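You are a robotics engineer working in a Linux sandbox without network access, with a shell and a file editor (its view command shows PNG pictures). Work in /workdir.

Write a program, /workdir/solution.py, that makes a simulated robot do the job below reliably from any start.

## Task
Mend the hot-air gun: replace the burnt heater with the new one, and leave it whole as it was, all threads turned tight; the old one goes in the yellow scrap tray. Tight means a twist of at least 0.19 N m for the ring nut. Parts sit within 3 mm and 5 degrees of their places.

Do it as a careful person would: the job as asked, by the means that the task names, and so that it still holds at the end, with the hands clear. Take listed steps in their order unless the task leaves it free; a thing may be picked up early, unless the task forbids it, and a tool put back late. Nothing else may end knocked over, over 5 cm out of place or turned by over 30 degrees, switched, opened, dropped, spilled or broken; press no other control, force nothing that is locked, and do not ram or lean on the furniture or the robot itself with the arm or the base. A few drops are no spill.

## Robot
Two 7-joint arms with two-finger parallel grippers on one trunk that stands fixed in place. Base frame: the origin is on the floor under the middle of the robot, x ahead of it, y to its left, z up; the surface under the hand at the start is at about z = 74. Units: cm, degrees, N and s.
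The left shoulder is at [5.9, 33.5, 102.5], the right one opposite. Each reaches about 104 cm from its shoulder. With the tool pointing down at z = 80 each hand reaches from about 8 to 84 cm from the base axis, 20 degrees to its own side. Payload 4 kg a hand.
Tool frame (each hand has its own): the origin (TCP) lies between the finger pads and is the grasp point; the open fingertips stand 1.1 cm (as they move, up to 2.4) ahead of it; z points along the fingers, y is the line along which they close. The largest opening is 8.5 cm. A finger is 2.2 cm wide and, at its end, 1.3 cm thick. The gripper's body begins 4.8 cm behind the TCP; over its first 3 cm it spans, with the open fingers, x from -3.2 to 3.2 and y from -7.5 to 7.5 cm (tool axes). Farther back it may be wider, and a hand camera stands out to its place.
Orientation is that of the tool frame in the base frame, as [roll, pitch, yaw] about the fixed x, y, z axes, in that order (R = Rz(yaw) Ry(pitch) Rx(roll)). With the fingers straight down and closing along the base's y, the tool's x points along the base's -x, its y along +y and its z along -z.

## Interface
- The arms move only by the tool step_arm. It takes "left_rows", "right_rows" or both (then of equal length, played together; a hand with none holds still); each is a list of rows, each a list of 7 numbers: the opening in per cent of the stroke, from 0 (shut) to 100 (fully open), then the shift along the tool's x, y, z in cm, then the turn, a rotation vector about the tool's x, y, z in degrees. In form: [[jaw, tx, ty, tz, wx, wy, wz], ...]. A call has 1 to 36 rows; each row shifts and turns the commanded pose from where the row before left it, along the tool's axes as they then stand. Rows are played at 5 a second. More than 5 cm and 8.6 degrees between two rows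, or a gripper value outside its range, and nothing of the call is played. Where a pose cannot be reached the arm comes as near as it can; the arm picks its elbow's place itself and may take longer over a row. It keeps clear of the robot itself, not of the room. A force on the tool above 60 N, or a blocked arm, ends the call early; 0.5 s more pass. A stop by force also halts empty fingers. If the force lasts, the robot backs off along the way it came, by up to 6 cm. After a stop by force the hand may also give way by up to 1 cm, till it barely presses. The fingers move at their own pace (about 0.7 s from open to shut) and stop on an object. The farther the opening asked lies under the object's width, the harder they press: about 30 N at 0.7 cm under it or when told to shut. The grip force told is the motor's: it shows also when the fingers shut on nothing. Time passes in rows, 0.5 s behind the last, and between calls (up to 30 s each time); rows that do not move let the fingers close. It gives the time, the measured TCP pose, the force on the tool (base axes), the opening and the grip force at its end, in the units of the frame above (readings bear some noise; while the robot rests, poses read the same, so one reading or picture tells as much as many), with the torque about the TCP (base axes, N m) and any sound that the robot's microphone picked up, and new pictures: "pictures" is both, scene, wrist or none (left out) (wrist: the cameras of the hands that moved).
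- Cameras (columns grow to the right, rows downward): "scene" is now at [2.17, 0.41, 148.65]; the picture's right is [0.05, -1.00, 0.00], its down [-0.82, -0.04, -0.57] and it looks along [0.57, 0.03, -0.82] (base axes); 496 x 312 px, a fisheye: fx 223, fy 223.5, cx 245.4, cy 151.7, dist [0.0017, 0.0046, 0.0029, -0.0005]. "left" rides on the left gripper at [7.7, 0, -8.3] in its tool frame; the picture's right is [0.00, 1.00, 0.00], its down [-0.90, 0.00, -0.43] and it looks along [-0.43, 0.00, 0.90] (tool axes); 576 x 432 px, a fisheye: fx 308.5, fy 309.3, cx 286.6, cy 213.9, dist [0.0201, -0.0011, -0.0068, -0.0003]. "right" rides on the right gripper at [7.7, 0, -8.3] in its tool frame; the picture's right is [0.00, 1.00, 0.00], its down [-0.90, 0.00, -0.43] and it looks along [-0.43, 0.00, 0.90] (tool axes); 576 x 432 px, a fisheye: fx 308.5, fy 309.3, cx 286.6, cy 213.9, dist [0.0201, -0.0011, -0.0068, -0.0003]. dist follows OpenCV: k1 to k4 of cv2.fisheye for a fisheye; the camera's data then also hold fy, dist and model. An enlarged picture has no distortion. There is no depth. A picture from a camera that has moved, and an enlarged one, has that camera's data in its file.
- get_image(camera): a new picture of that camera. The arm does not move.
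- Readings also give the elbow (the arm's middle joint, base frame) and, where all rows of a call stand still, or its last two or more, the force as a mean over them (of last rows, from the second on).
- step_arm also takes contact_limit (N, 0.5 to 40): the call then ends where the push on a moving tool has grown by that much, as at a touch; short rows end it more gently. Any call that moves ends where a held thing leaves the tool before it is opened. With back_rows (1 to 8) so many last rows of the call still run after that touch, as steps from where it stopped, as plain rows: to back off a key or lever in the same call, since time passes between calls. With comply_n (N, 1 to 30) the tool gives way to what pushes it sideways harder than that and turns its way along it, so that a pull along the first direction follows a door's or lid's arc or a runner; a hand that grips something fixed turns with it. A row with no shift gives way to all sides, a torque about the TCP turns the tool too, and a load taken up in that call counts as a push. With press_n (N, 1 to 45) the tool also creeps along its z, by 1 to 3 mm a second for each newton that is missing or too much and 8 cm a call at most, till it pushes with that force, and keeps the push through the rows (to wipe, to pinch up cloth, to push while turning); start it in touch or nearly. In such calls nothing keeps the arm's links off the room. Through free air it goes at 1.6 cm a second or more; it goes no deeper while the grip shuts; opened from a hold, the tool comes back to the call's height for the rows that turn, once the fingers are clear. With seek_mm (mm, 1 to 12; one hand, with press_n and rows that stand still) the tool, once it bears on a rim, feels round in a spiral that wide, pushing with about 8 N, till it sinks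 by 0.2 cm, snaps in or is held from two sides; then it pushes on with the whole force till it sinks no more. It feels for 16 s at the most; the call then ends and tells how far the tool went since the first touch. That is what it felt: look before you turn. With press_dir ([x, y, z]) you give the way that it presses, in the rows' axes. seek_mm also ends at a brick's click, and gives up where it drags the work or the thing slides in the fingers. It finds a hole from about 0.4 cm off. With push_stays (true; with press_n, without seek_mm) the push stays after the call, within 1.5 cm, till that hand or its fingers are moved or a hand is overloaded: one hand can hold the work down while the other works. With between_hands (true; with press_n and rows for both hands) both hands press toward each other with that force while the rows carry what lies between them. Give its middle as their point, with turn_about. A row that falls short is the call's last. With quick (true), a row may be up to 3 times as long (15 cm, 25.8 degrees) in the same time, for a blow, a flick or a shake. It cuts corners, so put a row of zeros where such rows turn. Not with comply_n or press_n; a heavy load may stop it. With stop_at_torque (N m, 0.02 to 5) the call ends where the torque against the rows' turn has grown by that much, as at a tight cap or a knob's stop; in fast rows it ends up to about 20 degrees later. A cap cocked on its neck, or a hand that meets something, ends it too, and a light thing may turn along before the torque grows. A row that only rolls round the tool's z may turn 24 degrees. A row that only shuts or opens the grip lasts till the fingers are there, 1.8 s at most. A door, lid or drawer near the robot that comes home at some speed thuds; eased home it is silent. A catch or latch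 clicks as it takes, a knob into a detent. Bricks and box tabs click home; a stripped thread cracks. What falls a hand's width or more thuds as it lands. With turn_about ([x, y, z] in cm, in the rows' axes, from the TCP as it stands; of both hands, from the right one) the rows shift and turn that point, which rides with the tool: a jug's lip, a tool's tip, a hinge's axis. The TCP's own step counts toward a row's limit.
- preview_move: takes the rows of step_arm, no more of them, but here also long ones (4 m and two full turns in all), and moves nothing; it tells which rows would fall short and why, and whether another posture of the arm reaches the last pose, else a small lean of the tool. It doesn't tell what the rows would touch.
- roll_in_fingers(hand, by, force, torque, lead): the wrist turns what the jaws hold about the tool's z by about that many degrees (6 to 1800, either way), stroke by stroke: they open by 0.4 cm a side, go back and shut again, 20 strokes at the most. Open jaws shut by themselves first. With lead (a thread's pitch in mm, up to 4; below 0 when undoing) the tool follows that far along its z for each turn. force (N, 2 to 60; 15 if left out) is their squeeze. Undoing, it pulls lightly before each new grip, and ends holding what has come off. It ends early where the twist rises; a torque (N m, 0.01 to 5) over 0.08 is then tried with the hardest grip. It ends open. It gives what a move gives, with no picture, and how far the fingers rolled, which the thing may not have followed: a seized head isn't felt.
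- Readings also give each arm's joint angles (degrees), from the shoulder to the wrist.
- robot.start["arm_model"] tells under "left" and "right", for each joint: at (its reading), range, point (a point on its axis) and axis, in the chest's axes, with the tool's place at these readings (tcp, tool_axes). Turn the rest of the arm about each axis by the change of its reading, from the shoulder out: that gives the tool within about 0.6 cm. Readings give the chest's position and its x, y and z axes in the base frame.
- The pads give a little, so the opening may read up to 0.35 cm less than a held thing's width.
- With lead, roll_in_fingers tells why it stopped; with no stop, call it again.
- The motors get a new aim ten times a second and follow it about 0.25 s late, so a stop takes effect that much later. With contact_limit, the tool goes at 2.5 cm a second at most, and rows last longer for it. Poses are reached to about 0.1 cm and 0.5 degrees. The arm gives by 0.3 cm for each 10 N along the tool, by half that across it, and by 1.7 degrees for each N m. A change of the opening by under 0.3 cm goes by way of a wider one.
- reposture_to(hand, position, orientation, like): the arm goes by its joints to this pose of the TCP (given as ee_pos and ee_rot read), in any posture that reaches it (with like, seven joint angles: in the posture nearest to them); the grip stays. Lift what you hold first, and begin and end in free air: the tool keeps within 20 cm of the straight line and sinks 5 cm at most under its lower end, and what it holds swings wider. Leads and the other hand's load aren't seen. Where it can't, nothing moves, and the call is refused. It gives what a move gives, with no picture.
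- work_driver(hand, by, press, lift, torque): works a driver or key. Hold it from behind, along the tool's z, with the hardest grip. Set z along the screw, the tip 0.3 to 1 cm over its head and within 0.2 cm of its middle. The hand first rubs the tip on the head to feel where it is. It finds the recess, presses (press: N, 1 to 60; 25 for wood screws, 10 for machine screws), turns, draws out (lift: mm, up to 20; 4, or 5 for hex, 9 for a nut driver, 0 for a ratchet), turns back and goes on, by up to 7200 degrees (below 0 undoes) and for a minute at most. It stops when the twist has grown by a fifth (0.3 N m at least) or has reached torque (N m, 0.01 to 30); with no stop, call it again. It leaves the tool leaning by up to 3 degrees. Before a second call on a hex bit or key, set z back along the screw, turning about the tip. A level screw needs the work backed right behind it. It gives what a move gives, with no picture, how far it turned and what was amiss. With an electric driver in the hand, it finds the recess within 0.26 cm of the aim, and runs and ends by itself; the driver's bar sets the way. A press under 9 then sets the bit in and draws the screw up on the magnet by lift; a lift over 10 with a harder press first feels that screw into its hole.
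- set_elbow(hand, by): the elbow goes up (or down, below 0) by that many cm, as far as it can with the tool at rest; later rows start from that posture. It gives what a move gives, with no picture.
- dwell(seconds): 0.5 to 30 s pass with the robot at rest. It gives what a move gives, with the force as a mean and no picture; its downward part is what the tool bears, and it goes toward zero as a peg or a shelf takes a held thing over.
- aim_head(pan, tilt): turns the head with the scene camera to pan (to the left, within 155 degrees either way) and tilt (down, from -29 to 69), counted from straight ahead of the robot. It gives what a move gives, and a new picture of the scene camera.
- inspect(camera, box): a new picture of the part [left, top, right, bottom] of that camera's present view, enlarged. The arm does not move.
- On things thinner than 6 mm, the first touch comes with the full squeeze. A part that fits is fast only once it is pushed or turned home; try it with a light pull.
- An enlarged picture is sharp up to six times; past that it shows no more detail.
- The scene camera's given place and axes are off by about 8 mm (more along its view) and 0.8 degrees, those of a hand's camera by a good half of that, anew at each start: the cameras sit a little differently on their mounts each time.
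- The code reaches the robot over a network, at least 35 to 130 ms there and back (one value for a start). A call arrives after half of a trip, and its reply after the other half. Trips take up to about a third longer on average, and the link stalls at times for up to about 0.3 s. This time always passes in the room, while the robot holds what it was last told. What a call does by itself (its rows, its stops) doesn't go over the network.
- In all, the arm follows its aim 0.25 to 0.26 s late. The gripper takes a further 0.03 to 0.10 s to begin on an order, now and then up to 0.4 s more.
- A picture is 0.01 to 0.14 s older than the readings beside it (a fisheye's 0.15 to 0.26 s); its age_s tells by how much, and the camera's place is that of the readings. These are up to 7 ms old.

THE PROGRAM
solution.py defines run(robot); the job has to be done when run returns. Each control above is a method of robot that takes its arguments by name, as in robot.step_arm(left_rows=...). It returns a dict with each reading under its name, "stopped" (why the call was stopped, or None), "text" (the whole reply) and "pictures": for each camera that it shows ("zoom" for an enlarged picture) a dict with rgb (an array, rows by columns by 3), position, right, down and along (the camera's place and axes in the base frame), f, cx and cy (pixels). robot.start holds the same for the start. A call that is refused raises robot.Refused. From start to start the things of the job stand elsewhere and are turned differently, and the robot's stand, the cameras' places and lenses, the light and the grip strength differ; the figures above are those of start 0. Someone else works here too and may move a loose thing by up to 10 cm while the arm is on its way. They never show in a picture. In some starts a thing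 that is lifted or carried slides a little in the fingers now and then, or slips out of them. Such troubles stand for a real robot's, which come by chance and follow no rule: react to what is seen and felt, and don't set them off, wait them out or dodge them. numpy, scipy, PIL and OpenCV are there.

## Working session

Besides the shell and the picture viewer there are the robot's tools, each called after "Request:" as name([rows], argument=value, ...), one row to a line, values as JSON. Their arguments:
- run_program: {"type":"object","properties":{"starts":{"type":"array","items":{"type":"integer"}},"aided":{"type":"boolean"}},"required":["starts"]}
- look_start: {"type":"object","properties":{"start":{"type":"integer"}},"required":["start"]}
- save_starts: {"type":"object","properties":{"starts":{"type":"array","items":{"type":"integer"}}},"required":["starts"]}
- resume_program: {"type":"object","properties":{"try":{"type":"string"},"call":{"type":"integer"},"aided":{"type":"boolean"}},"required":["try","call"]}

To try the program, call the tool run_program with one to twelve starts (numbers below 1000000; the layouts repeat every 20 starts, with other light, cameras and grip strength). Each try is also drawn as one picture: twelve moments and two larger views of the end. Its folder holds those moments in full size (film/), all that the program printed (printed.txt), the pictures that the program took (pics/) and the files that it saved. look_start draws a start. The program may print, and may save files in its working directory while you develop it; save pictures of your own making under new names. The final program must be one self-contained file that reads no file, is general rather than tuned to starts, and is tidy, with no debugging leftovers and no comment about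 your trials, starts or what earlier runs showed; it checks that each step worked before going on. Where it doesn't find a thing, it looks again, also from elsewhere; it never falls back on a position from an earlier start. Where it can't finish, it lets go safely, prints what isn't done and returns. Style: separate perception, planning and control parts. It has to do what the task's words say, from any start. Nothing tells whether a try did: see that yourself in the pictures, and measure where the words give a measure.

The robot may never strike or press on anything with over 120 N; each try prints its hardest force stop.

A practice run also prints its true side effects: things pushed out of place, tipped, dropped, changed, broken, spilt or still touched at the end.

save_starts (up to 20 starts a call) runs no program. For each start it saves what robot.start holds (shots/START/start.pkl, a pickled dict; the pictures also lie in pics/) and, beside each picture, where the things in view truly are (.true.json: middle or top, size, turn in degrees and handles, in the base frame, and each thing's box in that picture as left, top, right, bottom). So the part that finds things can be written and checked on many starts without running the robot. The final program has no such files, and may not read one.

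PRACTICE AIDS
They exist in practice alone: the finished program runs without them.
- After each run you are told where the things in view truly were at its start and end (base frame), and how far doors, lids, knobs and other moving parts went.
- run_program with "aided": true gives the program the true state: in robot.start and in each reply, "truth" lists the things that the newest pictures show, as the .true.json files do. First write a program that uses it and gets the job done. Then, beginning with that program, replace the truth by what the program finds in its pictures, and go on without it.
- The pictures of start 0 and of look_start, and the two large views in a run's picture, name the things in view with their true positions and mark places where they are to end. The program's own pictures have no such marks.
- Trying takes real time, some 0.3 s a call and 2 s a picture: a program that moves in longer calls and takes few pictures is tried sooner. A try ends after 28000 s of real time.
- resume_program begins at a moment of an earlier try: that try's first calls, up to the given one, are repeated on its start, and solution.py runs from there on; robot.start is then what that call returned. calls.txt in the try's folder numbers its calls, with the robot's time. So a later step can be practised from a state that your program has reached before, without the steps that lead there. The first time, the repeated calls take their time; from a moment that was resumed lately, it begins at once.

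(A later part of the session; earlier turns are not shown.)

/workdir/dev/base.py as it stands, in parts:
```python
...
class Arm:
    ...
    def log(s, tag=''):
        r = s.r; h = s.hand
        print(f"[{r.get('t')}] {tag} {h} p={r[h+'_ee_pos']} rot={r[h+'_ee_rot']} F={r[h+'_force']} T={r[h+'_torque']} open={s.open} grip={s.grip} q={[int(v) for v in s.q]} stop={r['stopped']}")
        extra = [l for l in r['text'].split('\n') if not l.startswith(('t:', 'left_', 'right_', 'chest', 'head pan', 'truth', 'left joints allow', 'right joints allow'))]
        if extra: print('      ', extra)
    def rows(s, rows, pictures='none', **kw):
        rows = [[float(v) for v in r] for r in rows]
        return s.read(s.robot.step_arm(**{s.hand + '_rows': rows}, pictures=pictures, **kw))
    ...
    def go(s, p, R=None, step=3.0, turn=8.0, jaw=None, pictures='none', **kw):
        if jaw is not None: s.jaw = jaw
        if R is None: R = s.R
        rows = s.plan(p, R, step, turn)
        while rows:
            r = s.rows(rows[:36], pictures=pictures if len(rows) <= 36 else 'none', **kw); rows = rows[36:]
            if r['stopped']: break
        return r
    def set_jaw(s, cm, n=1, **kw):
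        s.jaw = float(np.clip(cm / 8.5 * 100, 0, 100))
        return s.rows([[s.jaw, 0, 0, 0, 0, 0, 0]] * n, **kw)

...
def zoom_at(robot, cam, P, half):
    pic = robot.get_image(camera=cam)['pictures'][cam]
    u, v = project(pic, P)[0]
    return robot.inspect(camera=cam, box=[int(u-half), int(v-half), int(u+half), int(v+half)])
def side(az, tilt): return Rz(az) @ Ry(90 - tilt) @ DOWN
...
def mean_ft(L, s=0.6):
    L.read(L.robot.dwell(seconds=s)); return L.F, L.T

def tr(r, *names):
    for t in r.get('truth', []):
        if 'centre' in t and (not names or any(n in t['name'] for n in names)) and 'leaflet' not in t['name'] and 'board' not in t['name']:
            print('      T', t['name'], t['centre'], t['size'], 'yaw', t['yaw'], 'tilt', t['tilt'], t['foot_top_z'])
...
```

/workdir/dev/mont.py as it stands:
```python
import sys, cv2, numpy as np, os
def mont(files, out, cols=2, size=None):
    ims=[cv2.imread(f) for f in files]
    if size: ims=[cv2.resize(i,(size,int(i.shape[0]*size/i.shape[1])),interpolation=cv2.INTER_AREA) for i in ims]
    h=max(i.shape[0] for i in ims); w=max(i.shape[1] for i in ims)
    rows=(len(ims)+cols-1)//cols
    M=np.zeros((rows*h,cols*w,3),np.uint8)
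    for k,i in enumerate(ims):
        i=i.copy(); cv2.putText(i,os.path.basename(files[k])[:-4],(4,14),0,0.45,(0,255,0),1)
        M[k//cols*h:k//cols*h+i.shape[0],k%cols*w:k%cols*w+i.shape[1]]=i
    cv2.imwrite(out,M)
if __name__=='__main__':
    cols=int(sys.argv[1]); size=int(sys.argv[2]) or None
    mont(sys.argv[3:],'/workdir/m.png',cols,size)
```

```bash
cd /workdir; cut -c1-200 runs/007_start0/printed.txt | grep -v ' at left\| back left\| open left'
```

```text
[11.3] re left p=[55.49, 10.07, 102.62] rot=[-179.8, -66.0, -100.1] F=[0.2, 0.1, -0.3] T=[-0.02, -0.01, 0.05] open=8.52 grip=0.0 q=[-1, 43, 6, 81, 114, -91, -50] stop=None
[12.7]  left p=[54.72, 4.58, 92.46] rot=[-179.8, -66.1, -100.2] F=[-0.5, 0.3, 0.4] T=[0.0, 0.0, 0.01] open=5.93 grip=0.1 q=[3, 51, 5, 87, 109, -81, -40] stop=None
[14.3]  left p=[53.26, -2.43, 88.8] rot=[-179.9, -66.0, -100.2] F=[-0.1, 0.1, -0.4] T=[0.0, 0.0, -0.03] open=5.93 grip=0.2 q=[10, 54, 3, 89, 104, -73, -37] stop=None
[16.8] grip left p=[53.29, -2.52, 89.14] rot=[179.0, -66.1, -99.1] F=[-0.4, 0.5, -0.8] T=[-0.02, 0.03, -0.01] open=4.2 grip=17.7 q=[10, 54, 3, 89, 104, -73, -38] stop=None
[21.5] swing left p=[53.23, -2.44, 89.19] rot=[178.9, -66.4, 21.2] F=[3.2, -1.6, 4.5] T=[-0.04, -0.12, -0.02] open=4.2 grip=17.5 q=[67, 51, 2, 96, -100, -65, 34] stop=None
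[22.7] pull left p=[53.22, -2.41, 89.2] rot=[178.6, -66.4, 21.3] F=[3.5, -1.4, 1.3] T=[-0.1, -0.23, -0.05] open=4.2 grip=17.4 q=[67, 51, 2, 96, -100, -65, 33] stop=None
      T steel barrel [53.3, -2.5, 92.4] [3.2, 3.2, 7.7] yaw -89.0 tilt 0 [88.6, 96.3]
      T ring nut [53.3, -2.5, 89.1] [4.3, 4.3, 2.7] yaw 30.0 tilt 0 [87.7, 90.4]
      T hot-air gun handle [53.3, -2.5, 82.0] [5.6, 3.9, 13.2] yaw -89.0 tilt 0 [75.4, 88.6]
[32.3] grip left p=[53.3, -2.58, 89.0] rot=[179.7, -66.1, -99.7] F=[0.1, 0.3, -0.5] T=[-0.01, 0.0, 0.01] open=4.2 grip=17.2 q=[16, 54, 13, 89, 99, -80, -36] stop=None
[37.1] swing left p=[53.35, -2.48, 89.07] rot=[-179.8, -66.3, 19.9] F=[0.8, -0.9, 4.2] T=[-0.03, -0.05, -0.05] open=4.2 grip=17.6 q=[73, 52, 13, 96, -105, -59, 36] stop=None
[38.3] pull left p=[53.36, -2.46, 89.06] rot=[180.0, -66.2, 20.1] F=[0.8, -1.1, 1.1] T=[-0.05, -0.04, 0.0] open=4.2 grip=17.5 q=[73, 52, 12, 96, -105, -59, 36] stop=None
      T steel barrel [53.3, -2.5, 92.4] [3.2, 3.2, 7.7] yaw -88.0 tilt 0 [88.6, 96.3]
      T ring nut [53.3, -2.5, 89.1] [4.3, 4.3, 2.7] yaw 150.0 tilt 0 [87.8, 90.5]
      T hot-air gun handle [53.3, -2.5, 82.0] [5.6, 3.9, 13.2] yaw -88.0 tilt 0 [75.4, 88.6]
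[47.6] grip left p=[53.31, -2.49, 89.19] rot=[-178.9, -66.1, -101.0] F=[-1.5, 0.8, 2.6] T=[0.02, 0.02, -0.03] open=4.2 grip=17.3 q=[19, 55, 18, 90, 96, -83, -35] stop=None
[52.5] swing left p=[53.21, -2.48, 89.27] rot=[-179.6, -65.9, 20.0] F=[3.7, -0.6, 3.7] T=[-0.06, -0.2, -0.01] open=4.2 grip=16.5 q=[76, 52, 18, 96, -109, -55, 38] stop=None
[53.6] pull left p=[53.18, -2.46, 89.27] rot=[-179.9, -66.0, 20.2] F=[3.6, -2.0, 2.4] T=[-0.14, -0.25, -0.06] open=4.2 grip=17.1 q=[77, 52, 18, 96, -109, -55, 38] stop=None
      T steel barrel [53.3, -2.5, 92.4] [3.2, 3.2, 7.7] yaw -89.0 tilt 0 [88.6, 96.3]
      T ring nut [53.3, -2.5, 89.2] [4.3, 4.3, 2.7] yaw -89.0 tilt 0 [87.8, 90.5]
      T hot-air gun handle [53.3, -2.5, 82.0] [5.6, 3.9, 13.2] yaw -89.0 tilt 0 [75.4, 88.6]
[63.1] grip left p=[53.41, -2.61, 89.0] rot=[179.5, -66.2, -99.5] F=[-2.5, 0.3, 0.3] T=[-0.04, 0.1, -0.05] open=4.14 grip=17.6 q=[18, 55, 17, 89, 97, -82, -36] stop=None
[67.9] swing left p=[53.33, -2.5, 89.03] rot=[-179.7, -66.5, 19.7] F=[0.6, 2.8, 3.5] T=[0.27, 0.1, -0.05] open=4.14 grip=17.1 q=[75, 53, 16, 96, -107, -56, 37] stop=None
[69.1] pull left p=[53.34, -2.51, 89.03] rot=[-179.7, -66.4, 19.7] F=[0.4, 2.6, 1.5] T=[0.22, 0.02, -0.01] open=4.14 grip=17.7 q=[75, 53, 16, 96, -107, -57, 37] stop=None
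      T steel barrel [53.3, -2.5, 92.4] [3.2, 3.2, 7.7] yaw -89.0 tilt 0 [88.6, 96.3]
      T ring nut [53.3, -2.5, 89.3] [4.3, 4.3, 2.7] yaw 33.0 tilt 0 [87.9, 90.6]
      T hot-air gun handle [53.3, -2.5, 82.0] [5.6, 3.9, 13.2] yaw -89.0 tilt 0 [75.4, 88.6]
[78.7] grip left p=[53.32, -2.49, 89.06] rot=[-179.5, -65.9, -100.5] F=[-0.2, 0.8, -0.2] T=[0.0, 0.0, -0.01] open=4.16 grip=17.6 q=[17, 54, 14, 89, 98, -81, -36] stop=None
[83.5] swing left p=[53.23, -2.54, 89.13] rot=[-179.5, -66.1, 19.8] F=[0.3, 2.5, 4.7] T=[0.18, 0.01, 0.02] open=4.16 grip=17.5 q=[74, 52, 14, 96, -107, -58, 37] stop=None
[84.7] pull left p=[53.28, -2.52, 89.14] rot=[-179.6, -65.8, 19.7] F=[-1.0, 0.0, -2.0] T=[0.1, 0.08, -0.03] open=4.16 grip=17.4 q=[74, 52, 14, 96, -107, -57, 37] stop=None
      T steel barrel [53.2, -2.5, 92.4] [3.2, 3.2, 7.7] yaw -88.0 tilt 0 [88.6, 96.3]
      T ring nut [53.3, -2.5, 89.3] [4.3, 4.3, 2.7] yaw 153.0 tilt 0 [88.0, 90.7]
      T hot-air gun handle [53.3, -2.5, 82.0] [5.6, 3.9, 13.2] yaw -88.0 tilt 0 [75.4, 88.6]
[95.3] grip left p=[53.3, -2.36, 89.02] rot=[-179.4, -66.2, -100.7] F=[1.4, 0.7, -0.4] T=[-0.01, 0.03, -0.01] open=4.17 grip=17.3 q=[19, 55, 19, 89, 96, -84, -35] stop=None
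[100.2] swing left p=[53.23, -2.5, 89.08] rot=[-179.4, -66.0, 19.0] F=[-1.1, -2.6, 3.3] T=[-0.05, -0.04, 0.04] open=4.17 grip=17.3 q=[76, 52, 18, 97, -108, -55, 38] stop=None
[101.4] pull left p=[53.25, -2.47, 89.09] rot=[-179.6, -65.9, 19.2] F=[-1.5, -2.4, -0.3] T=[-0.16, 0.0, 0.01] open=4.17 grip=17.2 q=[76, 52, 18, 97, -108, -55, 37] stop=None
      T steel barrel [53.3, -2.5, 92.4] [3.2, 3.2, 7.7] yaw -90.0 tilt 0 [88.6, 96.3]
      T ring nut [53.3, -2.5, 89.4] [4.3, 4.3, 2.7] yaw -87.0 tilt 0 [88.0, 90.7]
      T hot-air gun handle [53.3, -2.5, 82.0] [5.6, 3.9, 13.2] yaw -89.0 tilt 0 [75.4, 88.6]
[109.9] grip left p=[53.32, -2.39, 88.98] rot=[179.8, -66.1, -99.8] F=[0.1, -0.3, 0.2] T=[-0.01, 0.01, 0.03] open=4.18 grip=17.0 q=[19, 55, 19, 89, 96, -84, -36] stop=None
[114.7] swing left p=[53.19, -2.53, 89.06] rot=[179.7, -66.4, 20.6] F=[1.7, 1.7, 3.4] T=[0.11, 0.02, 0.01] open=4.18 grip=17.1 q=[76, 53, 17, 96, -108, -56, 37] stop=None
[115.9] pull left p=[53.18, -2.52, 89.06] rot=[179.5, -66.4, 20.5] F=[-0.3, 1.0, 1.1] T=[0.11, 0.0, -0.01] open=4.18 grip=16.9 q=[76, 53, 17, 96, -108, -56, 37] stop=None
      T steel barrel [53.3, -2.5, 92.4] [3.2, 3.2, 7.7] yaw -89.0 tilt 0 [88.6, 96.3]
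      T ring nut [53.3, -2.5, 89.5] [4.3, 4.3, 2.7] yaw 33.0 tilt 0 [88.1, 90.8]
      T hot-air gun handle [53.3, -2.5, 82.0] [5.6, 3.9, 13.2] yaw -89.0 tilt 0 [75.4, 88.6]
[124.6] grip left p=[53.31, -2.48, 89.01] rot=[-179.4, -65.9, -100.4] F=[-0.1, -0.2, 0.2] T=[-0.03, -0.01, -0.01] open=4.18 grip=17.1 q=[19, 55, 19, 90, 95, -84, -35] stop=None
[129.4] swing left p=[53.25, -2.52, 89.07] rot=[-179.7, -65.8, 19.7] F=[1.8, 0.8, 5.6] T=[-0.01, -0.01, -0.03] open=4.13 grip=17.3 q=[77, 53, 19, 96, -109, -54, 38] stop=None
[130.6] pull left p=[53.24, -2.52, 89.07] rot=[-179.7, -65.8, 19.6] F=[1.7, 0.5, 3.4] T=[-0.03, -0.02, -0.05] open=4.13 grip=17.2 q=[77, 53, 19, 96, -109, -54, 38] stop=None
      T steel barrel [53.2, -2.5, 92.4] [3.2, 3.2, 7.7] yaw -89.0 tilt 0 [88.6, 96.3]
      T ring nut [53.3, -2.5, 89.5] [4.3, 4.3, 2.7] yaw 153.0 tilt 0 [88.2, 90.9]
      T hot-air gun handle [53.3, -2.5, 82.0] [5.6, 3.9, 13.2] yaw -88.0 tilt 0 [75.4, 88.6]
[140.9] grip left p=[53.29, -2.52, 88.99] rot=[-179.4, -66.1, -100.8] F=[0.1, 0.3, 0.0] T=[0.02, -0.01, -0.01] open=4.12 grip=17.6 q=[19, 55, 18, 89, 96, -83, -35] stop=None
[145.8] swing left p=[53.31, -2.45, 89.05] rot=[-179.3, -66.0, 19.2] F=[-0.1, -0.9, 0.6] T=[0.04, 0.01, 0.03] open=4.12 grip=17.1 q=[76, 52, 17, 96, -108, -56, 37] stop=None
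[147.0] pull left p=[53.29, -2.4, 89.06] rot=[-179.5, -66.0, 19.3] F=[0.9, -2.1, 1.4] T=[-0.03, -0.02, 0.0] open=4.12 grip=17.3 q=[76, 52, 17, 97, -107, -55, 37] stop=None
      T steel barrel [53.2, -2.5, 92.4] [3.2, 3.2, 7.7] yaw -89.0 tilt 0 [88.6, 96.3]
      T ring nut [53.3, -2.5, 89.6] [4.3, 4.3, 2.7] yaw -86.0 tilt 0 [88.2, 90.9]
      T hot-air gun handle [53.3, -2.5, 82.0] [5.6, 3.9, 13.2] yaw -89.0 tilt 0 [75.4, 88.6]
[155.5] grip left p=[53.25, -2.59, 88.9] rot=[179.6, -66.3, -99.6] F=[0.7, -0.7, -0.6] T=[0.0, 0.0, 0.0] open=4.13 grip=17.0 q=[18, 55, 17, 89, 96, -83, -36] stop=None
[160.3] swing left p=[53.26, -2.57, 89.01] rot=[179.5, -66.2, 20.0] F=[0.4, 0.1, -0.5] T=[0.0, -0.02, -0.03] open=4.13 grip=17.9 q=[76, 52, 17, 97, -107, -56, 36] stop=None
[161.5] pull left p=[53.31, -2.55, 89.1] rot=[179.4, -66.3, 20.1] F=[0.4, 0.4, -0.5] T=[-0.01, 0.0, 0.02] open=4.13 grip=16.9 q=[76, 52, 17, 97, -107, -56, 36] stop=None
      T steel barrel [53.3, -2.5, 92.4] [3.2, 3.2, 7.7] yaw -89.0 tilt 0 [88.6, 96.3]
      T ring nut [53.3, -2.5, 89.6] [4.3, 4.3, 2.7] yaw 37.0 tilt 0 [88.2, 90.9]
      T hot-air gun handle [53.3, -2.5, 82.0] [5.6, 3.9, 13.2] yaw -90.0 tilt 0 [75.4, 88.6]
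[170.5] grip left p=[53.26, -2.55, 89.04] rot=[-179.8, -66.4, -100.3] F=[-0.5, -0.4, -1.0] T=[0.0, 0.02, -0.03] open=4.08 grip=17.0 q=[18, 55, 17, 89, 96, -83, -35] stop=None
[175.3] swing left p=[53.25, -2.5, 89.03] rot=[-179.2, -66.5, 19.1] F=[1.7, 0.1, 0.4] T=[-0.01, -0.02, 0.05] open=4.08 grip=17.6 q=[76, 53, 17, 96, -107, -56, 37] stop=None
[176.5] pull left p=[53.27, -2.51, 89.22] rot=[-179.2, -66.5, 19.0] F=[-0.3, -0.1, -0.5] T=[0.01, 0.01, 0.01] open=4.08 grip=17.1 q=[76, 52, 17, 96, -107, -56, 37] stop=None
      T steel barrel [53.3, -2.5, 92.4] [3.2, 3.2, 7.7] yaw -89.0 tilt 0 [88.6, 96.3]
      T heat shield ring [53.3, -2.5, 89.3] [3.3, 3.3, 1.0] yaw -85.0 tilt 0 [88.8, 89.8]
      T ring nut [53.3, -2.5, 89.6] [4.3, 4.3, 2.7] yaw 156.0 tilt 0 [88.2, 90.9]
      T hot-air gun handle [53.3, -2.5, 82.0] [5.6, 3.9, 13.2] yaw -89.0 tilt 0 [75.4, 88.6]
[185.6] grip left p=[53.25, -2.48, 89.09] rot=[180.0, -66.3, -99.7] F=[0.6, 0.1, 0.4] T=[-0.01, 0.01, 0.0] open=4.11 grip=17.5 q=[19, 55, 18, 90, 95, -84, -35] stop=None
[190.4] swing left p=[53.24, -2.51, 89.08] rot=[179.6, -66.3, 20.6] F=[0.3, -0.1, 3.6] T=[0.05, -0.01, 0.01] open=4.11 grip=17.6 q=[76, 53, 18, 96, -109, -55, 37] stop=None
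[191.6] pull left p=[53.33, -2.5, 89.15] rot=[179.7, -66.3, 20.4] F=[-0.6, -0.6, -0.4] T=[0.03, 0.02, 0.03] open=4.11 grip=17.6 q=[76, 53, 18, 96, -108, -55, 37] stop=None
      T steel barrel [53.3, -2.5, 92.4] [3.2, 3.2, 7.7] yaw -89.0 tilt 0 [88.6, 96.3]
      T heat shield ring [53.3, -2.5, 89.3] [3.3, 3.3, 1.0] yaw -84.0 tilt 0 [88.8, 89.8]
      T ring nut [53.3, -2.5, 89.6] [4.3, 4.3, 2.7] yaw -84.0 tilt 0 [88.2, 90.9]
      T hot-air gun handle [53.3, -2.5, 82.0] [5.6, 3.9, 13.2] yaw -89.0 tilt 0 [75.4, 88.6]
```

```bash
cd /workdir; tail -3 runs/007_start0/calls.txt; cat > dev/e5.py <<'EOF'
def run(robot):
    L = Arm(robot, 'left'); L.jaw = 70
    G = np.array([53.3, -2.5, 0]); Z = np.array([0, 0, 1.0])
    R = side(80, 24)
    L.go(G + 93.2 * Z, R); L.go(G + 93.2 * Z, R); L.log('at')
    mean_ft(L, 2); L.log('tare')
    L.set_jaw(1.9, 2); L.log('grip')
    L.go(G + 94.2 * Z, R, step=0.3); mean_ft(L, 2); L.log('1cm')
    L.go(G + 97.2 * Z, R, step=0.5, pictures='wrist'); L.log('4cm'); tr(L.r)
    L.go(G + 103 * Z, R, step=1, pictures='wrist'); L.log('10cm'); tr(L.r)
    zoom_at(robot, 'left', G + 95 * Z, 70)
    mean_ft(L, 2); L.log('w')
    P = G + [8, 12, 0]
    L.go(P + 103 * Z, R); L.go(P + 83 * Z, R); L.log('over')
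    L.go(P + 78 * Z, R, step=0.5, contact_limit=3, pictures='wrist'); L.log('down'); tr(L.r)
    L.set_jaw(6, 2); L.log('open')
    L.go(L.p - 8 * R[:, 2], R, pictures='wrist'); tr(L.r)
    zoom_at(robot, 'left', P + 79 * Z, 110)
    L.go(L.p + 14 * Z, R)
    R = side(90, 24)
    L.go(G + 92 * Z - 10 * R[:, 2], R, pictures='wrist'); tr(L.r)
    zoom_at(robot, 'left', G + 92 * Z, 90)
    L.go(G + 93 * Z, R, step=2); L.go(G + 93 * Z, R); L.log('at sleeve')
    L.set_jaw(1.4, 2); L.log('grip')
    L.go(G + 94 * Z, R, step=0.3); mean_ft(L, 2); L.log('1cm')
    L.go(G + 102 * Z, R, step=1, pictures='wrist'); L.log('10cm'); tr(L.r)
    zoom_at(robot, 'left', G + 95 * Z, 70)
    P = G + [0, 17, 0]
    L.go(P + 102 * Z, R); L.go(P + 82 * Z, R); L.log('over')
    L.go(P + 78 * Z, R, step=0.5, contact_limit=3, pictures='wrist'); L.log('down'); tr(L.r)
    L.set_jaw(6, 2); L.log('open')
    L.go(L.p - 8 * R[:, 2], R, pictures='wrist'); tr(L.r)
    zoom_at(robot, 'left', P + 78 * Z, 90)
    L.go(L.p + 14 * Z, R)
    L.go(G + 92 * Z - 10 * R[:, 2], R, pictures='wrist'); tr(L.r)
    zoom_at(robot, 'left', G + 91 * Z, 90)
EOF
cat dev/base.py dev/e5.py > solution.py
```

```text
85 192.4 s step_arm
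86 193.6 s step_arm
87 198.1 s step_arm
```

Request:
resume_program(try="007_start0", call=87, aided=true)

```text
start 0: the program crashed; ended at 246 s after 35 calls; force stops 0; side effects: none; picture: runs/008_start0/film.png
truly, at the start (base frame, cm): new heater middle [45.3, 9.5, 79.2], turned -90.0 degrees; steel barrel middle [53.3, -2.5, 92.4], turned -90.0 degrees; air nozzle middle [53.3, -2.5, 97.0], turned -90.0 degrees; ring nut middle [53.3, -2.5, 89.0], turned -90.0 degrees; scrap yellow top [40.4, -0.2, 75.3], turned -38.0 degrees; hot-air gun handle middle [53.3, -2.5, 82.0], turned -90.0 degrees; yellow scrap tray middle [40.4, -0.2, 76.1], turned -38.0 degrees
truly, at the end (base frame, cm): new heater middle [45.3, 9.5, 79.2], turned -90.0 degrees; mica hood middle [53.2, 14.6, 78.0], turned -88.0 degrees; steel barrel middle [61.3, 9.6, 78.7], turned -87.0 degrees; air nozzle middle [61.3, 9.6, 83.3], turned -87.0 degrees; ring nut middle [61.4, 9.6, 76.2], turned -86.0 degrees; burnt heater middle [53.3, -2.5, 90.7], turned -90.0 degrees; scrap yellow top [40.4, -0.2, 75.3], turned -38.0 degrees; hot-air gun handle middle [53.3, -2.5, 82.0], turned -90.0 degrees; hot-air gun board middle [52.3, -2.5, 76.5], turned -90.0 degrees; yellow scrap tray middle [40.4, -0.2, 76.1], turned -38.0 degrees; hot-air gun leaflet middle [82.0, 16.3, 87.3], turned -83.0 degrees; red staff t-shirt middle [45.2, 63.1, 78.2]
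pped in row 7 (left hand): the force on the tool changed by as much as was asked; the commanded pose now lies on the row's line, as far along as the tool got
       ["stopped in row 7 (left hand): the force on the tool changed by as much as was asked; the commanded pose now lies on the row's line, as far along as the tool got"]
      T new heater [45.3, 9.5, 79.2] [1.7, 1.7, 7.8] yaw -90.0 tilt 0 [75.3, 83.1]
      T mica hood [53.2, 14.7, 78.0] [2.2, 2.2, 6.2] yaw -88.0 tilt 0 [74.9, 81.1]
      T steel barrel [61.3, 9.6, 78.7] [3.2, 3.2, 7.7] yaw -87.0 tilt 0 [74.9, 82.6]
      T air nozzle [61.3, 9.6, 83.3] [2.7, 2.7, 3.6] yaw -87.0 tilt 0 [81.5, 85.1]
      T ring nut [61.4, 9.6, 76.2] [4.3, 4.3, 2.7] yaw -86.0 tilt 0 [74.9, 77.6]
      T burnt heater [53.3, -2.5, 90.7] [1.7, 1.7, 7.8] yaw -90.0 tilt 0 [86.8, 94.6]
      T hot-air gun handle [53.3, -2.5, 82.0] [5.6, 3.9, 13.2] yaw -90.0 tilt 0 [75.4, 88.6]
      T yellow scrap tray [40.4, -0.2, 76.1] [12.0, 7.0, 2.4] yaw -38.0 tilt 0 [74.9, 77.3]
[245.0] open left p=[53.21, 14.54, 79.31] rot=[179.2, -66.1, -89.1] F=[-0.3, -0.4, -0.1] T=[-0.03, 0.01, -0.03] open=6.05 grip=0.0 q=[1, 64, 20, 97, 98, -87, -17] stop=None
      T new heater [45.3, 9.5, 79.2] [1.7, 1.7, 7.8] yaw -90.0 tilt 0 [75.3, 83.1]
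      T mica hood [53.2, 14.6, 78.0] [2.2, 2.2, 6.2] yaw -88.0 tilt 0 [74.9, 81.1]
      T steel barrel [61.3, 9.6, 78.7] [3.2, 3.2, 7.7] yaw -87.0 tilt 0 [74.9, 82.6]
      T air nozzle [61.3, 9.6, 83.3] [2.7, 2.7, 3.6] yaw -87.0 tilt 0 [81.5, 85.1]
      T ring nut [61.4, 9.6, 76.2] [4.3, 4.3, 2.7] yaw -86.0 tilt 0 [74.9, 77.6]
      T burnt heater [53.3, -2.5, 90.7] [1.7, 1.7, 7.8] yaw -90.0 tilt 0 [86.8, 94.6]
      T hot-air gun handle [53.3, -2.5, 82.0] [5.6, 3.9, 13.2] yaw -90.0 tilt 0 [75.4, 88.6]
      T yellow scrap tray [40.4, -0.2, 76.1] [12.0, 7.0, 2.4] yaw -38.0 tilt 0 [74.9, 77.3]
Traceback (most recent call last):
  File "solution.py", line 113, in run
    L.go(L.p - 8 * R[:, 2], R, pictures='wrist'); tr(L.r)
                                                  ~~^^^^^
  File "solution.py", line 79, in tr
    print('      T', t['name'], t['centre'], t['size'], 'yaw', t['yaw'], 'tilt', t['tilt'], t['foot_top_z'])
                                             ~^^^^^^^^
KeyError: 'size'
```

```bash
cd /workdir; sed -i "s/if 'centre' in t and (not/if 'size' in t and 'yaw' in t and 'centre' in t and (not/" dev/base.py; cut -c1-200 runs/008_start0/printed.txt | grep -v 'new heater\|tray\|handle' | head -60; ls runs/008_start0/pics/*.png | tr '\n' ' '; tail -2 runs/008_start0/calls.txt; python3 dev/mont.py 3 0 $(ls runs/008_start0/pics/*zoom.png) $(ls runs/008_start0/pics/*left.png | tail -2)
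```

```text
[199.6] at left p=[53.37, -2.67, 93.15] rot=[-179.4, -66.0, -100.5] F=[0.1, -0.4, 0.0] T=[0.01, -0.01, 0.01] open=5.95 grip=0.1 q=[19, 50, 18, 89, 98, -84, -40] stop=None
[202.1] tare left p=[53.37, -2.66, 93.16] rot=[-179.4, -66.0, -100.5] F=[0.2, -0.1, 0.3] T=[-0.01, 0.01, -0.03] open=5.95 grip=0.2 q=[19, 50, 18, 89, 98, -84, -40] stop=None
[204.1] grip left p=[53.36, -2.67, 93.17] rot=[179.9, -66.0, -99.9] F=[-0.6, 0.3, -0.5] T=[0.01, -0.01, -0.02] open=2.58 grip=26.1 q=[19, 50, 18, 89, 98, -84, -40] stop=None
[208.0] 1cm left p=[53.34, -2.38, 94.25] rot=[179.9, -66.0, -99.9] F=[-0.7, -0.1, -0.9] T=[0.01, 0.0, 0.01] open=2.58 grip=25.8 q=[19, 49, 19, 89, 98, -85, -41] stop=None
[209.8] 4cm left p=[53.34, -2.64, 97.34] rot=[180.0, -66.0, -100.0] F=[-0.5, 0.1, -0.5] T=[0.03, 0.04, 0.02] open=2.58 grip=26.5 q=[20, 46, 20, 88, 99, -85, -45] stop=None
      T steel barrel [53.4, -2.6, 96.6] [3.2, 3.2, 7.7] yaw -88.0 tilt 0 [92.8, 100.5]
      T air nozzle [53.4, -2.6, 101.2] [2.7, 2.7, 3.6] yaw -88.0 tilt 0 [99.4, 103.0]
      T ring nut [53.3, -2.6, 93.1] [4.3, 4.3, 2.7] yaw -86.0 tilt 0 [91.8, 94.5]
[211.7] 10cm left p=[53.34, -2.51, 102.94] rot=[179.9, -66.0, -99.9] F=[0.7, 0.3, -0.7] T=[-0.04, 0.05, 0.01] open=2.58 grip=26.2 q=[20, 41, 20, 86, 101, -87, -52] stop=None
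      T steel barrel [53.4, -2.4, 102.2] [3.2, 3.2, 7.7] yaw -88.0 tilt 0 [98.4, 106.1]
      T air nozzle [53.4, -2.4, 106.8] [2.7, 2.7, 3.6] yaw -88.0 tilt 0 [105.0, 108.6]
      T ring nut [53.3, -2.5, 98.7] [4.3, 4.3, 2.7] yaw -85.0 tilt 0 [97.4, 100.1]
[214.5] w left p=[53.35, -2.5, 102.93] rot=[179.9, -66.0, -99.9] F=[0.4, -0.9, -1.1] T=[0.0, 0.01, -0.03] open=2.58 grip=26.2 q=[20, 41, 20, 86, 101, -87, -52] stop=None
[218.1] over left p=[61.42, 9.39, 83.38] rot=[-179.5, -66.0, -100.5] F=[-0.5, 0.3, 0.5] T=[0.03, 0.01, 0.0] open=2.58 grip=26.2 q=[5, 68, 20, 69, 101, -93, -38] stop=None
[220.6] down left p=[61.29, 9.51, 79.47] rot=[-179.5, -65.9, -100.5] F=[0.0, 0.6, 0.4] T=[-0.03, -0.01, 0.03] open=2.58 grip=26.1 q=[5, 72, 20, 68, 101, -92, -35] stop=stopped in row 9 (left hand): th
       ["stopped in row 9 (left hand): the force on the tool changed by as much as was asked; the commanded pose now lies on the row's line, as far along as the tool got"]
      T mica hood [53.3, -2.4, 91.7] [2.2, 2.2, 6.2] yaw -87.0 tilt 0 [88.6, 94.8]
      T steel barrel [61.3, 9.6, 78.8] [3.2, 3.2, 7.7] yaw -88.0 tilt 0 [74.9, 82.6]
      T heat shield ring [61.3, 9.6, 75.6] [3.3, 3.3, 1.0] yaw -83.0 tilt 0 [75.1, 76.1]
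      T air nozzle [61.3, 9.6, 83.3] [2.7, 2.7, 3.6] yaw -88.0 tilt 0 [81.5, 85.1]
      T ring nut [61.4, 9.6, 76.2] [4.3, 4.3, 2.7] yaw -86.0 tilt 0 [74.9, 77.6]
[222.0] open left p=[61.28, 9.59, 79.47] rot=[-179.5, -65.9, -100.5] F=[-1.2, 0.4, -0.4] T=[0.01, 0.0, 0.02] open=6.0 grip=0.0 q=[5, 72, 20, 68, 101, -92, -35] stop=None
      T mica hood [53.3, -2.4, 91.7] [2.2, 2.2, 6.2] yaw -87.0 tilt 0 [88.6, 94.8]
      T steel barrel [61.3, 9.6, 78.7] [3.2, 3.2, 7.7] yaw -87.0 tilt 0 [74.9, 82.6]
      T heat shield ring [61.3, 9.6, 75.6] [3.3, 3.3, 1.0] yaw -83.0 tilt 0 [75.1, 76.1]
      T air nozzle [61.3, 9.6, 83.3] [2.7, 2.7, 3.6] yaw -87.0 tilt 0 [81.5, 85.1]
      T ring nut [61.4, 9.6, 76.2] [4.3, 4.3, 2.7] yaw -86.0 tilt 0 [74.9, 77.6]
      T mica hood [53.3, -2.4, 91.7] [2.2, 2.2, 6.2] yaw -87.0 tilt 0 [88.6, 94.8]
      T steel barrel [61.3, 9.6, 78.7] [3.2, 3.2, 7.7] yaw -87.0 tilt 0 [74.9, 82.6]
      T heat shield ring [61.3, 9.6, 75.6] [3.3, 3.3, 1.0] yaw -83.0 tilt 0 [75.1, 76.1]
      T air nozzle [61.3, 9.6, 83.3] [2.7, 2.7, 3.6] yaw -87.0 tilt 0 [81.5, 85.1]
      T ring nut [61.4, 9.6, 76.2] [4.3, 4.3, 2.7] yaw -86.0 tilt 0 [74.9, 77.6]
[229.4] at sleeve left p=[53.4, -2.63, 93.01] rot=[179.7, -65.9, -89.9] F=[0.0, 0.4, 0.3] T=[-0.02, 0.01, -0.02] open=6.0 grip=0.1 q=[20, 47, 18, 100, 90, -77, -37] stop=None
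[230.9] grip left p=[53.39, -2.62, 93.03] rot=[179.8, -65.9, -89.9] F=[0.1, -0.4, 0.4] T=[-0.02, -0.02, 0.0] open=2.17 grip=28.9 q=[20, 47, 18, 100, 90, -77, -37] stop=None
[234.9] 1cm left p=[53.28, -2.52, 93.94] rot=[179.8, -65.9, -89.9] F=[0.3, -0.4, 0.2] T=[0.03, -0.02, -0.01] open=2.17 grip=29.2 q=[20, 45, 18, 100, 90, -77, -38] stop=None
[237.3] 10cm left p=[53.41, -2.42, 101.99] rot=[180.0, -65.9, -89.6] F=[0.1, -0.1, -0.5] T=[-0.01, 0.01, -0.04] open=2.17 grip=29.0 q=[22, 37, 20, 97, 95, -78, -49] stop=None
      T mica hood [53.4, -2.3, 100.7] [2.2, 2.2, 6.2] yaw -88.0 tilt 0 [97.6, 103.8]
      T steel barrel [61.3, 9.6, 78.7] [3.2, 3.2, 7.7] yaw -87.0 tilt 0 [74.9, 82.6]
      T air nozzle [61.3, 9.6, 83.3] [2.7, 2.7, 3.6] yaw -87.0 tilt 0 [81.5, 85.1]
      T ring nut [61.4, 9.6, 76.2] [4.3, 4.3, 2.7] yaw -86.0 tilt 0 [74.9, 77.6]
      T burnt heater [53.3, -2.5, 90.7] [1.7, 1.7, 7.8] yaw -90.0 tilt 0 [86.8, 94.6]
[241.5] over left p=[53.3, 14.55, 81.65] rot=[-179.7, -65.6, -90.1] F=[-0.3, 0.1, -0.2] T=[0.02, -0.03, 0.02] open=2.17 grip=28.7 q=[2, 61, 21, 98, 99, -87, -18] stop=None
[243.6] down left p=[53.21, 14.54, 79.32] rot=[179.2, -66.1, -89.1] F=[-0.6, -0.1, 0.6] T=[-0.01, 0.01, 0.0] open=2.17 grip=28.9 q=[1, 64, 20, 97, 98, -87, -17] stop=stopped in row 7 (left hand): the 
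       ["stopped in row 7 (left hand): the force on the tool changed by as much as was asked; the commanded pose now lies on the row's line, as far along as the tool got"]
      T mica hood [53.2, 14.7, 78.0] [2.2, 2.2, 6.2] yaw -88.0 tilt 0 [74.9, 81.1]
      T steel barrel [61.3, 9.6, 78.7] [3.2, 3.2, 7.7] yaw -87.0 tilt 0 [74.9, 82.6]
      T air nozzle [61.3, 9.6, 83.3] [2.7, 2.7, 3.6] yaw -87.0 tilt 0 [81.5, 85.1]
      T ring nut [61.4, 9.6, 76.2] [4.3, 4.3, 2.7] yaw -86.0 tilt 0 [74.9, 77.6]
      T burnt heater [53.3, -2.5, 90.7] [1.7, 1.7, 7.8] yaw -90.0 tilt 0 [86.8, 94.6]
[245.0] open left p=[53.21, 14.54, 79.31] rot=[179.2, -66.1, -89.1] F=[-0.3, -0.4, -0.1] T=[-0.03, 0.01, -0.03] open=6.05 grip=0.0 q=[1, 64, 20, 97, 98, -87, -17] stop=None
      T mica hood [53.2, 14.6, 78.0] [2.2, 2.2, 6.2] yaw -88.0 tilt 0 [74.9, 81.1]
      T steel barrel [61.3, 9.6, 78.7] [3.2, 3.2, 7.7] yaw -87.0 tilt 0 [74.9, 82.6]
      T air nozzle [61.3, 9.6, 83.3] [2.7, 2.7, 3.6] yaw -87.0 tilt 0 [81.5, 85.1]
      T ring nut [61.4, 9.6, 76.2] [4.3, 4.3, 2.7] yaw -86.0 tilt 0 [74.9, 77.6]
      T burnt heater [53.3, -2.5, 90.7] [1.7, 1.7, 7.8] yaw -90.0 tilt 0 [86.8, 94.6]
Traceback (most recent call last):
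runs/008_start0/pics/120_left.png runs/008_start0/pics/121_left.png runs/008_start0/pics/122_left.png runs/008_start0/pics/123_zoom.png runs/008_start0/pics/128_left.png runs/008_start0/pics/130_left.png runs/008_start0/pics/131_left.png runs/008_start0/pics/132_zoom.png runs/008_start0/pics/134_left.png runs/008_start0/pics/135_left.png runs/008_start0/pics/136_zoom.png runs/008_start0/pics/143_left.png runs/008_start0/pics/144_left.png runs/008_start0/pics/145_zoom.png runs/008_start0/pics/149_left.png runs/008_start0/pics/151_left.png 121 245.0 s step_arm
122 246.3 s step_arm
```

View /workdir/m.png

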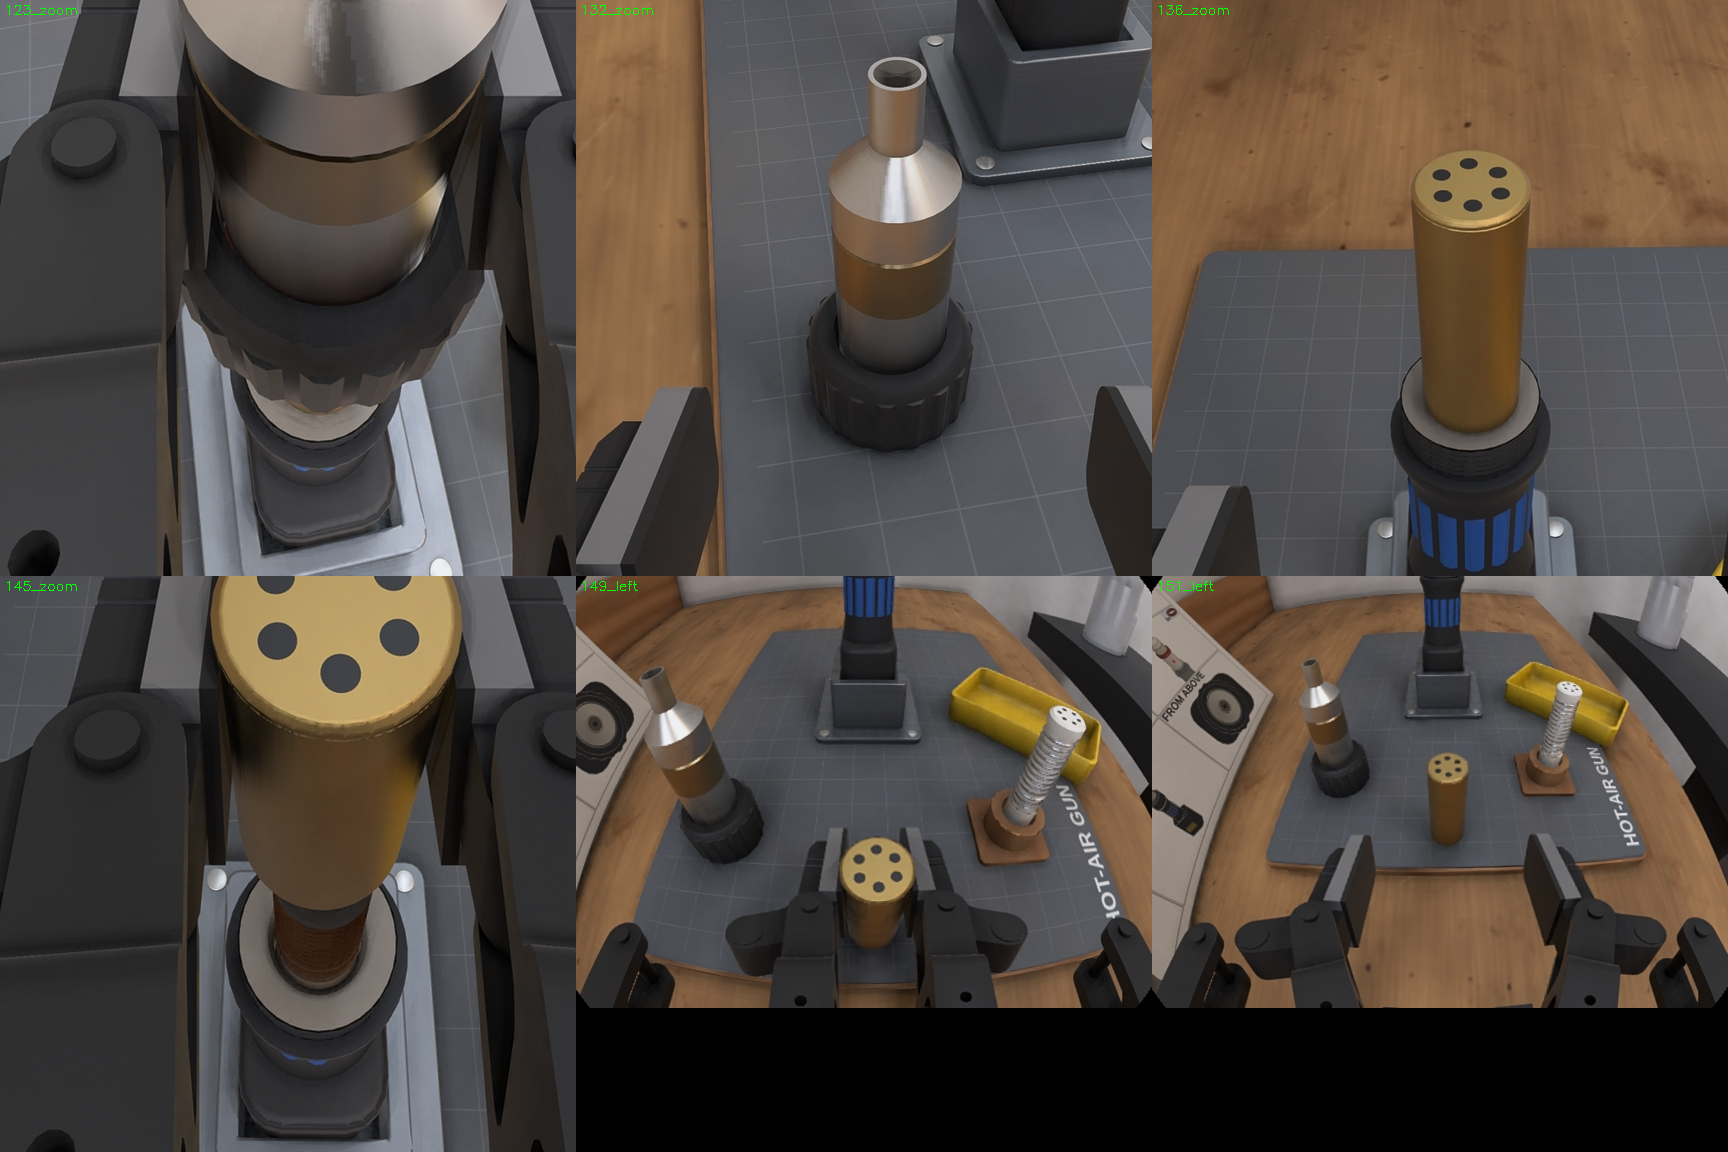

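```bash
cd /workdir; cat > dev/e6.py <<'EOF'
def run(robot):
    L = Arm(robot, 'left'); L.jaw = 70
    G = np.array([53.3, -2.5, 0]); Z = np.array([0, 0, 1.0])
    R = side(90, 24)
    L.go(L.p + 14 * Z, R)
    L.go(G + 92 * Z - 10 * R[:, 2], R)
    zoom_at(robot, 'left', G + 91 * Z, 90)
    L.go(G + 92.8 * Z, R, step=2); L.go(G + 92.8 * Z, R); L.log('at heater')
    L.set_jaw(0.9, 2); L.log('grip')
    for k in range(8):
        L.rows([[L.jaw, *(L.R.T @ (0.15 * Z)), 0, 0, 0]] + [[L.jaw, 0, 0, 0, 0, 0, 0]] * 4, pictures='wrist' if k in (3, 7) else 'none'); L.log('pull'); tr(L.r, 'heater', 'handle')
    L.go(G + 96 * Z, R, step=0.5, pictures='both'); L.log('3cm'); tr(L.r, 'heater', 'handle')
EOF
cat dev/base.py dev/e6.py > solution.py
```

```text
(no output)
```

Request:
resume_program(try="008_start0", call=122, aided=true)

```text
start 0: the program ran to its end; ended at 269 s after 16 calls; force stops 0; side effects: wj heater old is still touched; picture: runs/009_start0/film.png
truly, at the start (base frame, cm): new heater middle [45.3, 9.5, 79.2], turned -90.0 degrees; steel barrel middle [53.3, -2.5, 92.4], turned -90.0 degrees; air nozzle middle [53.3, -2.5, 97.0], turned -90.0 degrees; ring nut middle [53.3, -2.5, 89.0], turned -90.0 degrees; scrap yellow top [40.4, -0.2, 75.3], turned -38.0 degrees; hot-air gun handle middle [53.3, -2.5, 82.0], turned -90.0 degrees; yellow scrap tray middle [40.4, -0.2, 76.1], turned -38.0 degrees
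truly, at the end (base frame, cm): new heater middle [45.3, 9.5, 79.2], turned -90.0 degrees; mica hood middle [53.2, 14.6, 78.0], turned -87.0 degrees; steel barrel middle [61.3, 9.6, 78.7], turned -87.0 degrees; ring nut middle [61.3, 9.6, 76.2], turned -85.0 degrees; burnt heater middle [53.3, -2.4, 93.9], turned -90.0 degrees; scrap yellow top [40.4, -0.2, 75.3], turned -38.0 degrees; hot-air gun handle middle [53.3, -2.5, 82.0], turned -90.0 degrees; hot-air gun board middle [52.3, -2.5, 76.5], turned -90.0 degrees; yellow scrap tray middle [40.4, -0.2, 76.1], turned -38.0 degrees; hot-air gun leaflet middle [82.0, 16.3, 87.3], turned -83.0 degrees
02] open=1.66 grip=29.8 q=[21, 46, 19, 100, 90, -77, -37] stop=None
      T new heater [45.3, 9.5, 79.2] [1.7, 1.7, 7.8] yaw -90.0 tilt 0 [75.3, 83.1]
      T burnt heater [53.4, -2.6, 91.3] [1.7, 1.7, 7.8] yaw -90.0 tilt 0 [87.4, 95.2]
      T hot-air gun handle [53.3, -2.5, 82.0] [5.6, 3.9, 13.2] yaw -90.0 tilt 0 [75.4, 88.6]
[262.2] pull left p=[53.36, -2.61, 93.59] rot=[-179.8, -65.7, -90.1] F=[0.0, 0.5, 0.0] T=[0.0, 0.02, 0.02] open=1.66 grip=29.7 q=[21, 46, 19, 100, 90, -77, -37] stop=None
      T new heater [45.3, 9.5, 79.2] [1.7, 1.7, 7.8] yaw -90.0 tilt 0 [75.3, 83.1]
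      T burnt heater [53.4, -2.6, 91.5] [1.7, 1.7, 7.8] yaw -90.0 tilt 0 [87.5, 95.4]
      T hot-air gun handle [53.3, -2.5, 82.0] [5.6, 3.9, 13.2] yaw -90.0 tilt 0 [75.4, 88.6]
[263.8] pull left p=[53.33, -2.64, 93.7] rot=[-179.8, -65.7, -90.1] F=[0.2, 0.3, -0.8] T=[-0.01, 0.04, 0.01] open=1.66 grip=29.7 q=[21, 46, 19, 100, 90, -77, -37] stop=None
      T new heater [45.3, 9.5, 79.2] [1.7, 1.7, 7.8] yaw -90.0 tilt 0 [75.3, 83.1]
      T burnt heater [53.4, -2.6, 91.6] [1.7, 1.7, 7.8] yaw -90.0 tilt 0 [87.6, 95.5]
      T hot-air gun handle [53.3, -2.5, 82.0] [5.6, 3.9, 13.2] yaw -90.0 tilt 0 [75.4, 88.6]
[265.4] pull left p=[53.45, -2.67, 93.84] rot=[-179.9, -65.7, -90.1] F=[-0.6, -0.4, 0.0] T=[0.03, 0.04, 0.0] open=1.66 grip=30.0 q=[21, 46, 19, 99, 90, -77, -38] stop=None
      T new heater [45.3, 9.5, 79.2] [1.7, 1.7, 7.8] yaw -90.0 tilt 0 [75.3, 83.1]
      T burnt heater [53.4, -2.6, 91.7] [1.7, 1.7, 7.8] yaw -90.0 tilt 0 [87.8, 95.6]
      T hot-air gun handle [53.4, -2.6, 82.0] [5.6, 3.9, 13.2] yaw -90.0 tilt 0 [75.4, 88.6]
[267.1] pull left p=[53.44, -2.67, 94.02] rot=[-179.9, -65.7, -90.1] F=[-0.8, 0.8, 0.1] T=[0.06, 0.04, 0.0] open=1.66 grip=29.6 q=[21, 45, 19, 99, 90, -77, -38] stop=None
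      T new heater [45.3, 9.5, 79.2] [1.7, 1.7, 7.8] yaw -90.0 tilt 0 [75.3, 83.1]
      T burnt heater [53.4, -2.6, 91.9] [1.7, 1.7, 7.8] yaw -90.0 tilt 0 [88.0, 95.8]
      T hot-air gun handle [53.4, -2.6, 82.0] [5.6, 3.9, 13.2] yaw -90.0 tilt 0 [75.4, 88.6]
[268.5] 3cm left p=[53.26, -2.44, 95.99] rot=[-179.7, -66.2, -90.2] F=[0.1, 0.0, -0.8] T=[-0.01, 0.0, -0.01] open=1.66 grip=30.3 q=[20, 43, 19, 100, 91, -77, -40] stop=None
      T new heater [45.3, 9.5, 79.2] [1.7, 1.7, 7.8] yaw -90.0 tilt 0 [75.3, 83.1]
      T burnt heater [53.3, -2.4, 93.9] [1.7, 1.7, 7.8] yaw -90.0 tilt 0 [89.9, 97.8]
      T hot-air gun handle [53.3, -2.5, 82.0] [5.6, 3.9, 13.2] yaw -90.0 tilt 0 [75.4, 88.6]
```

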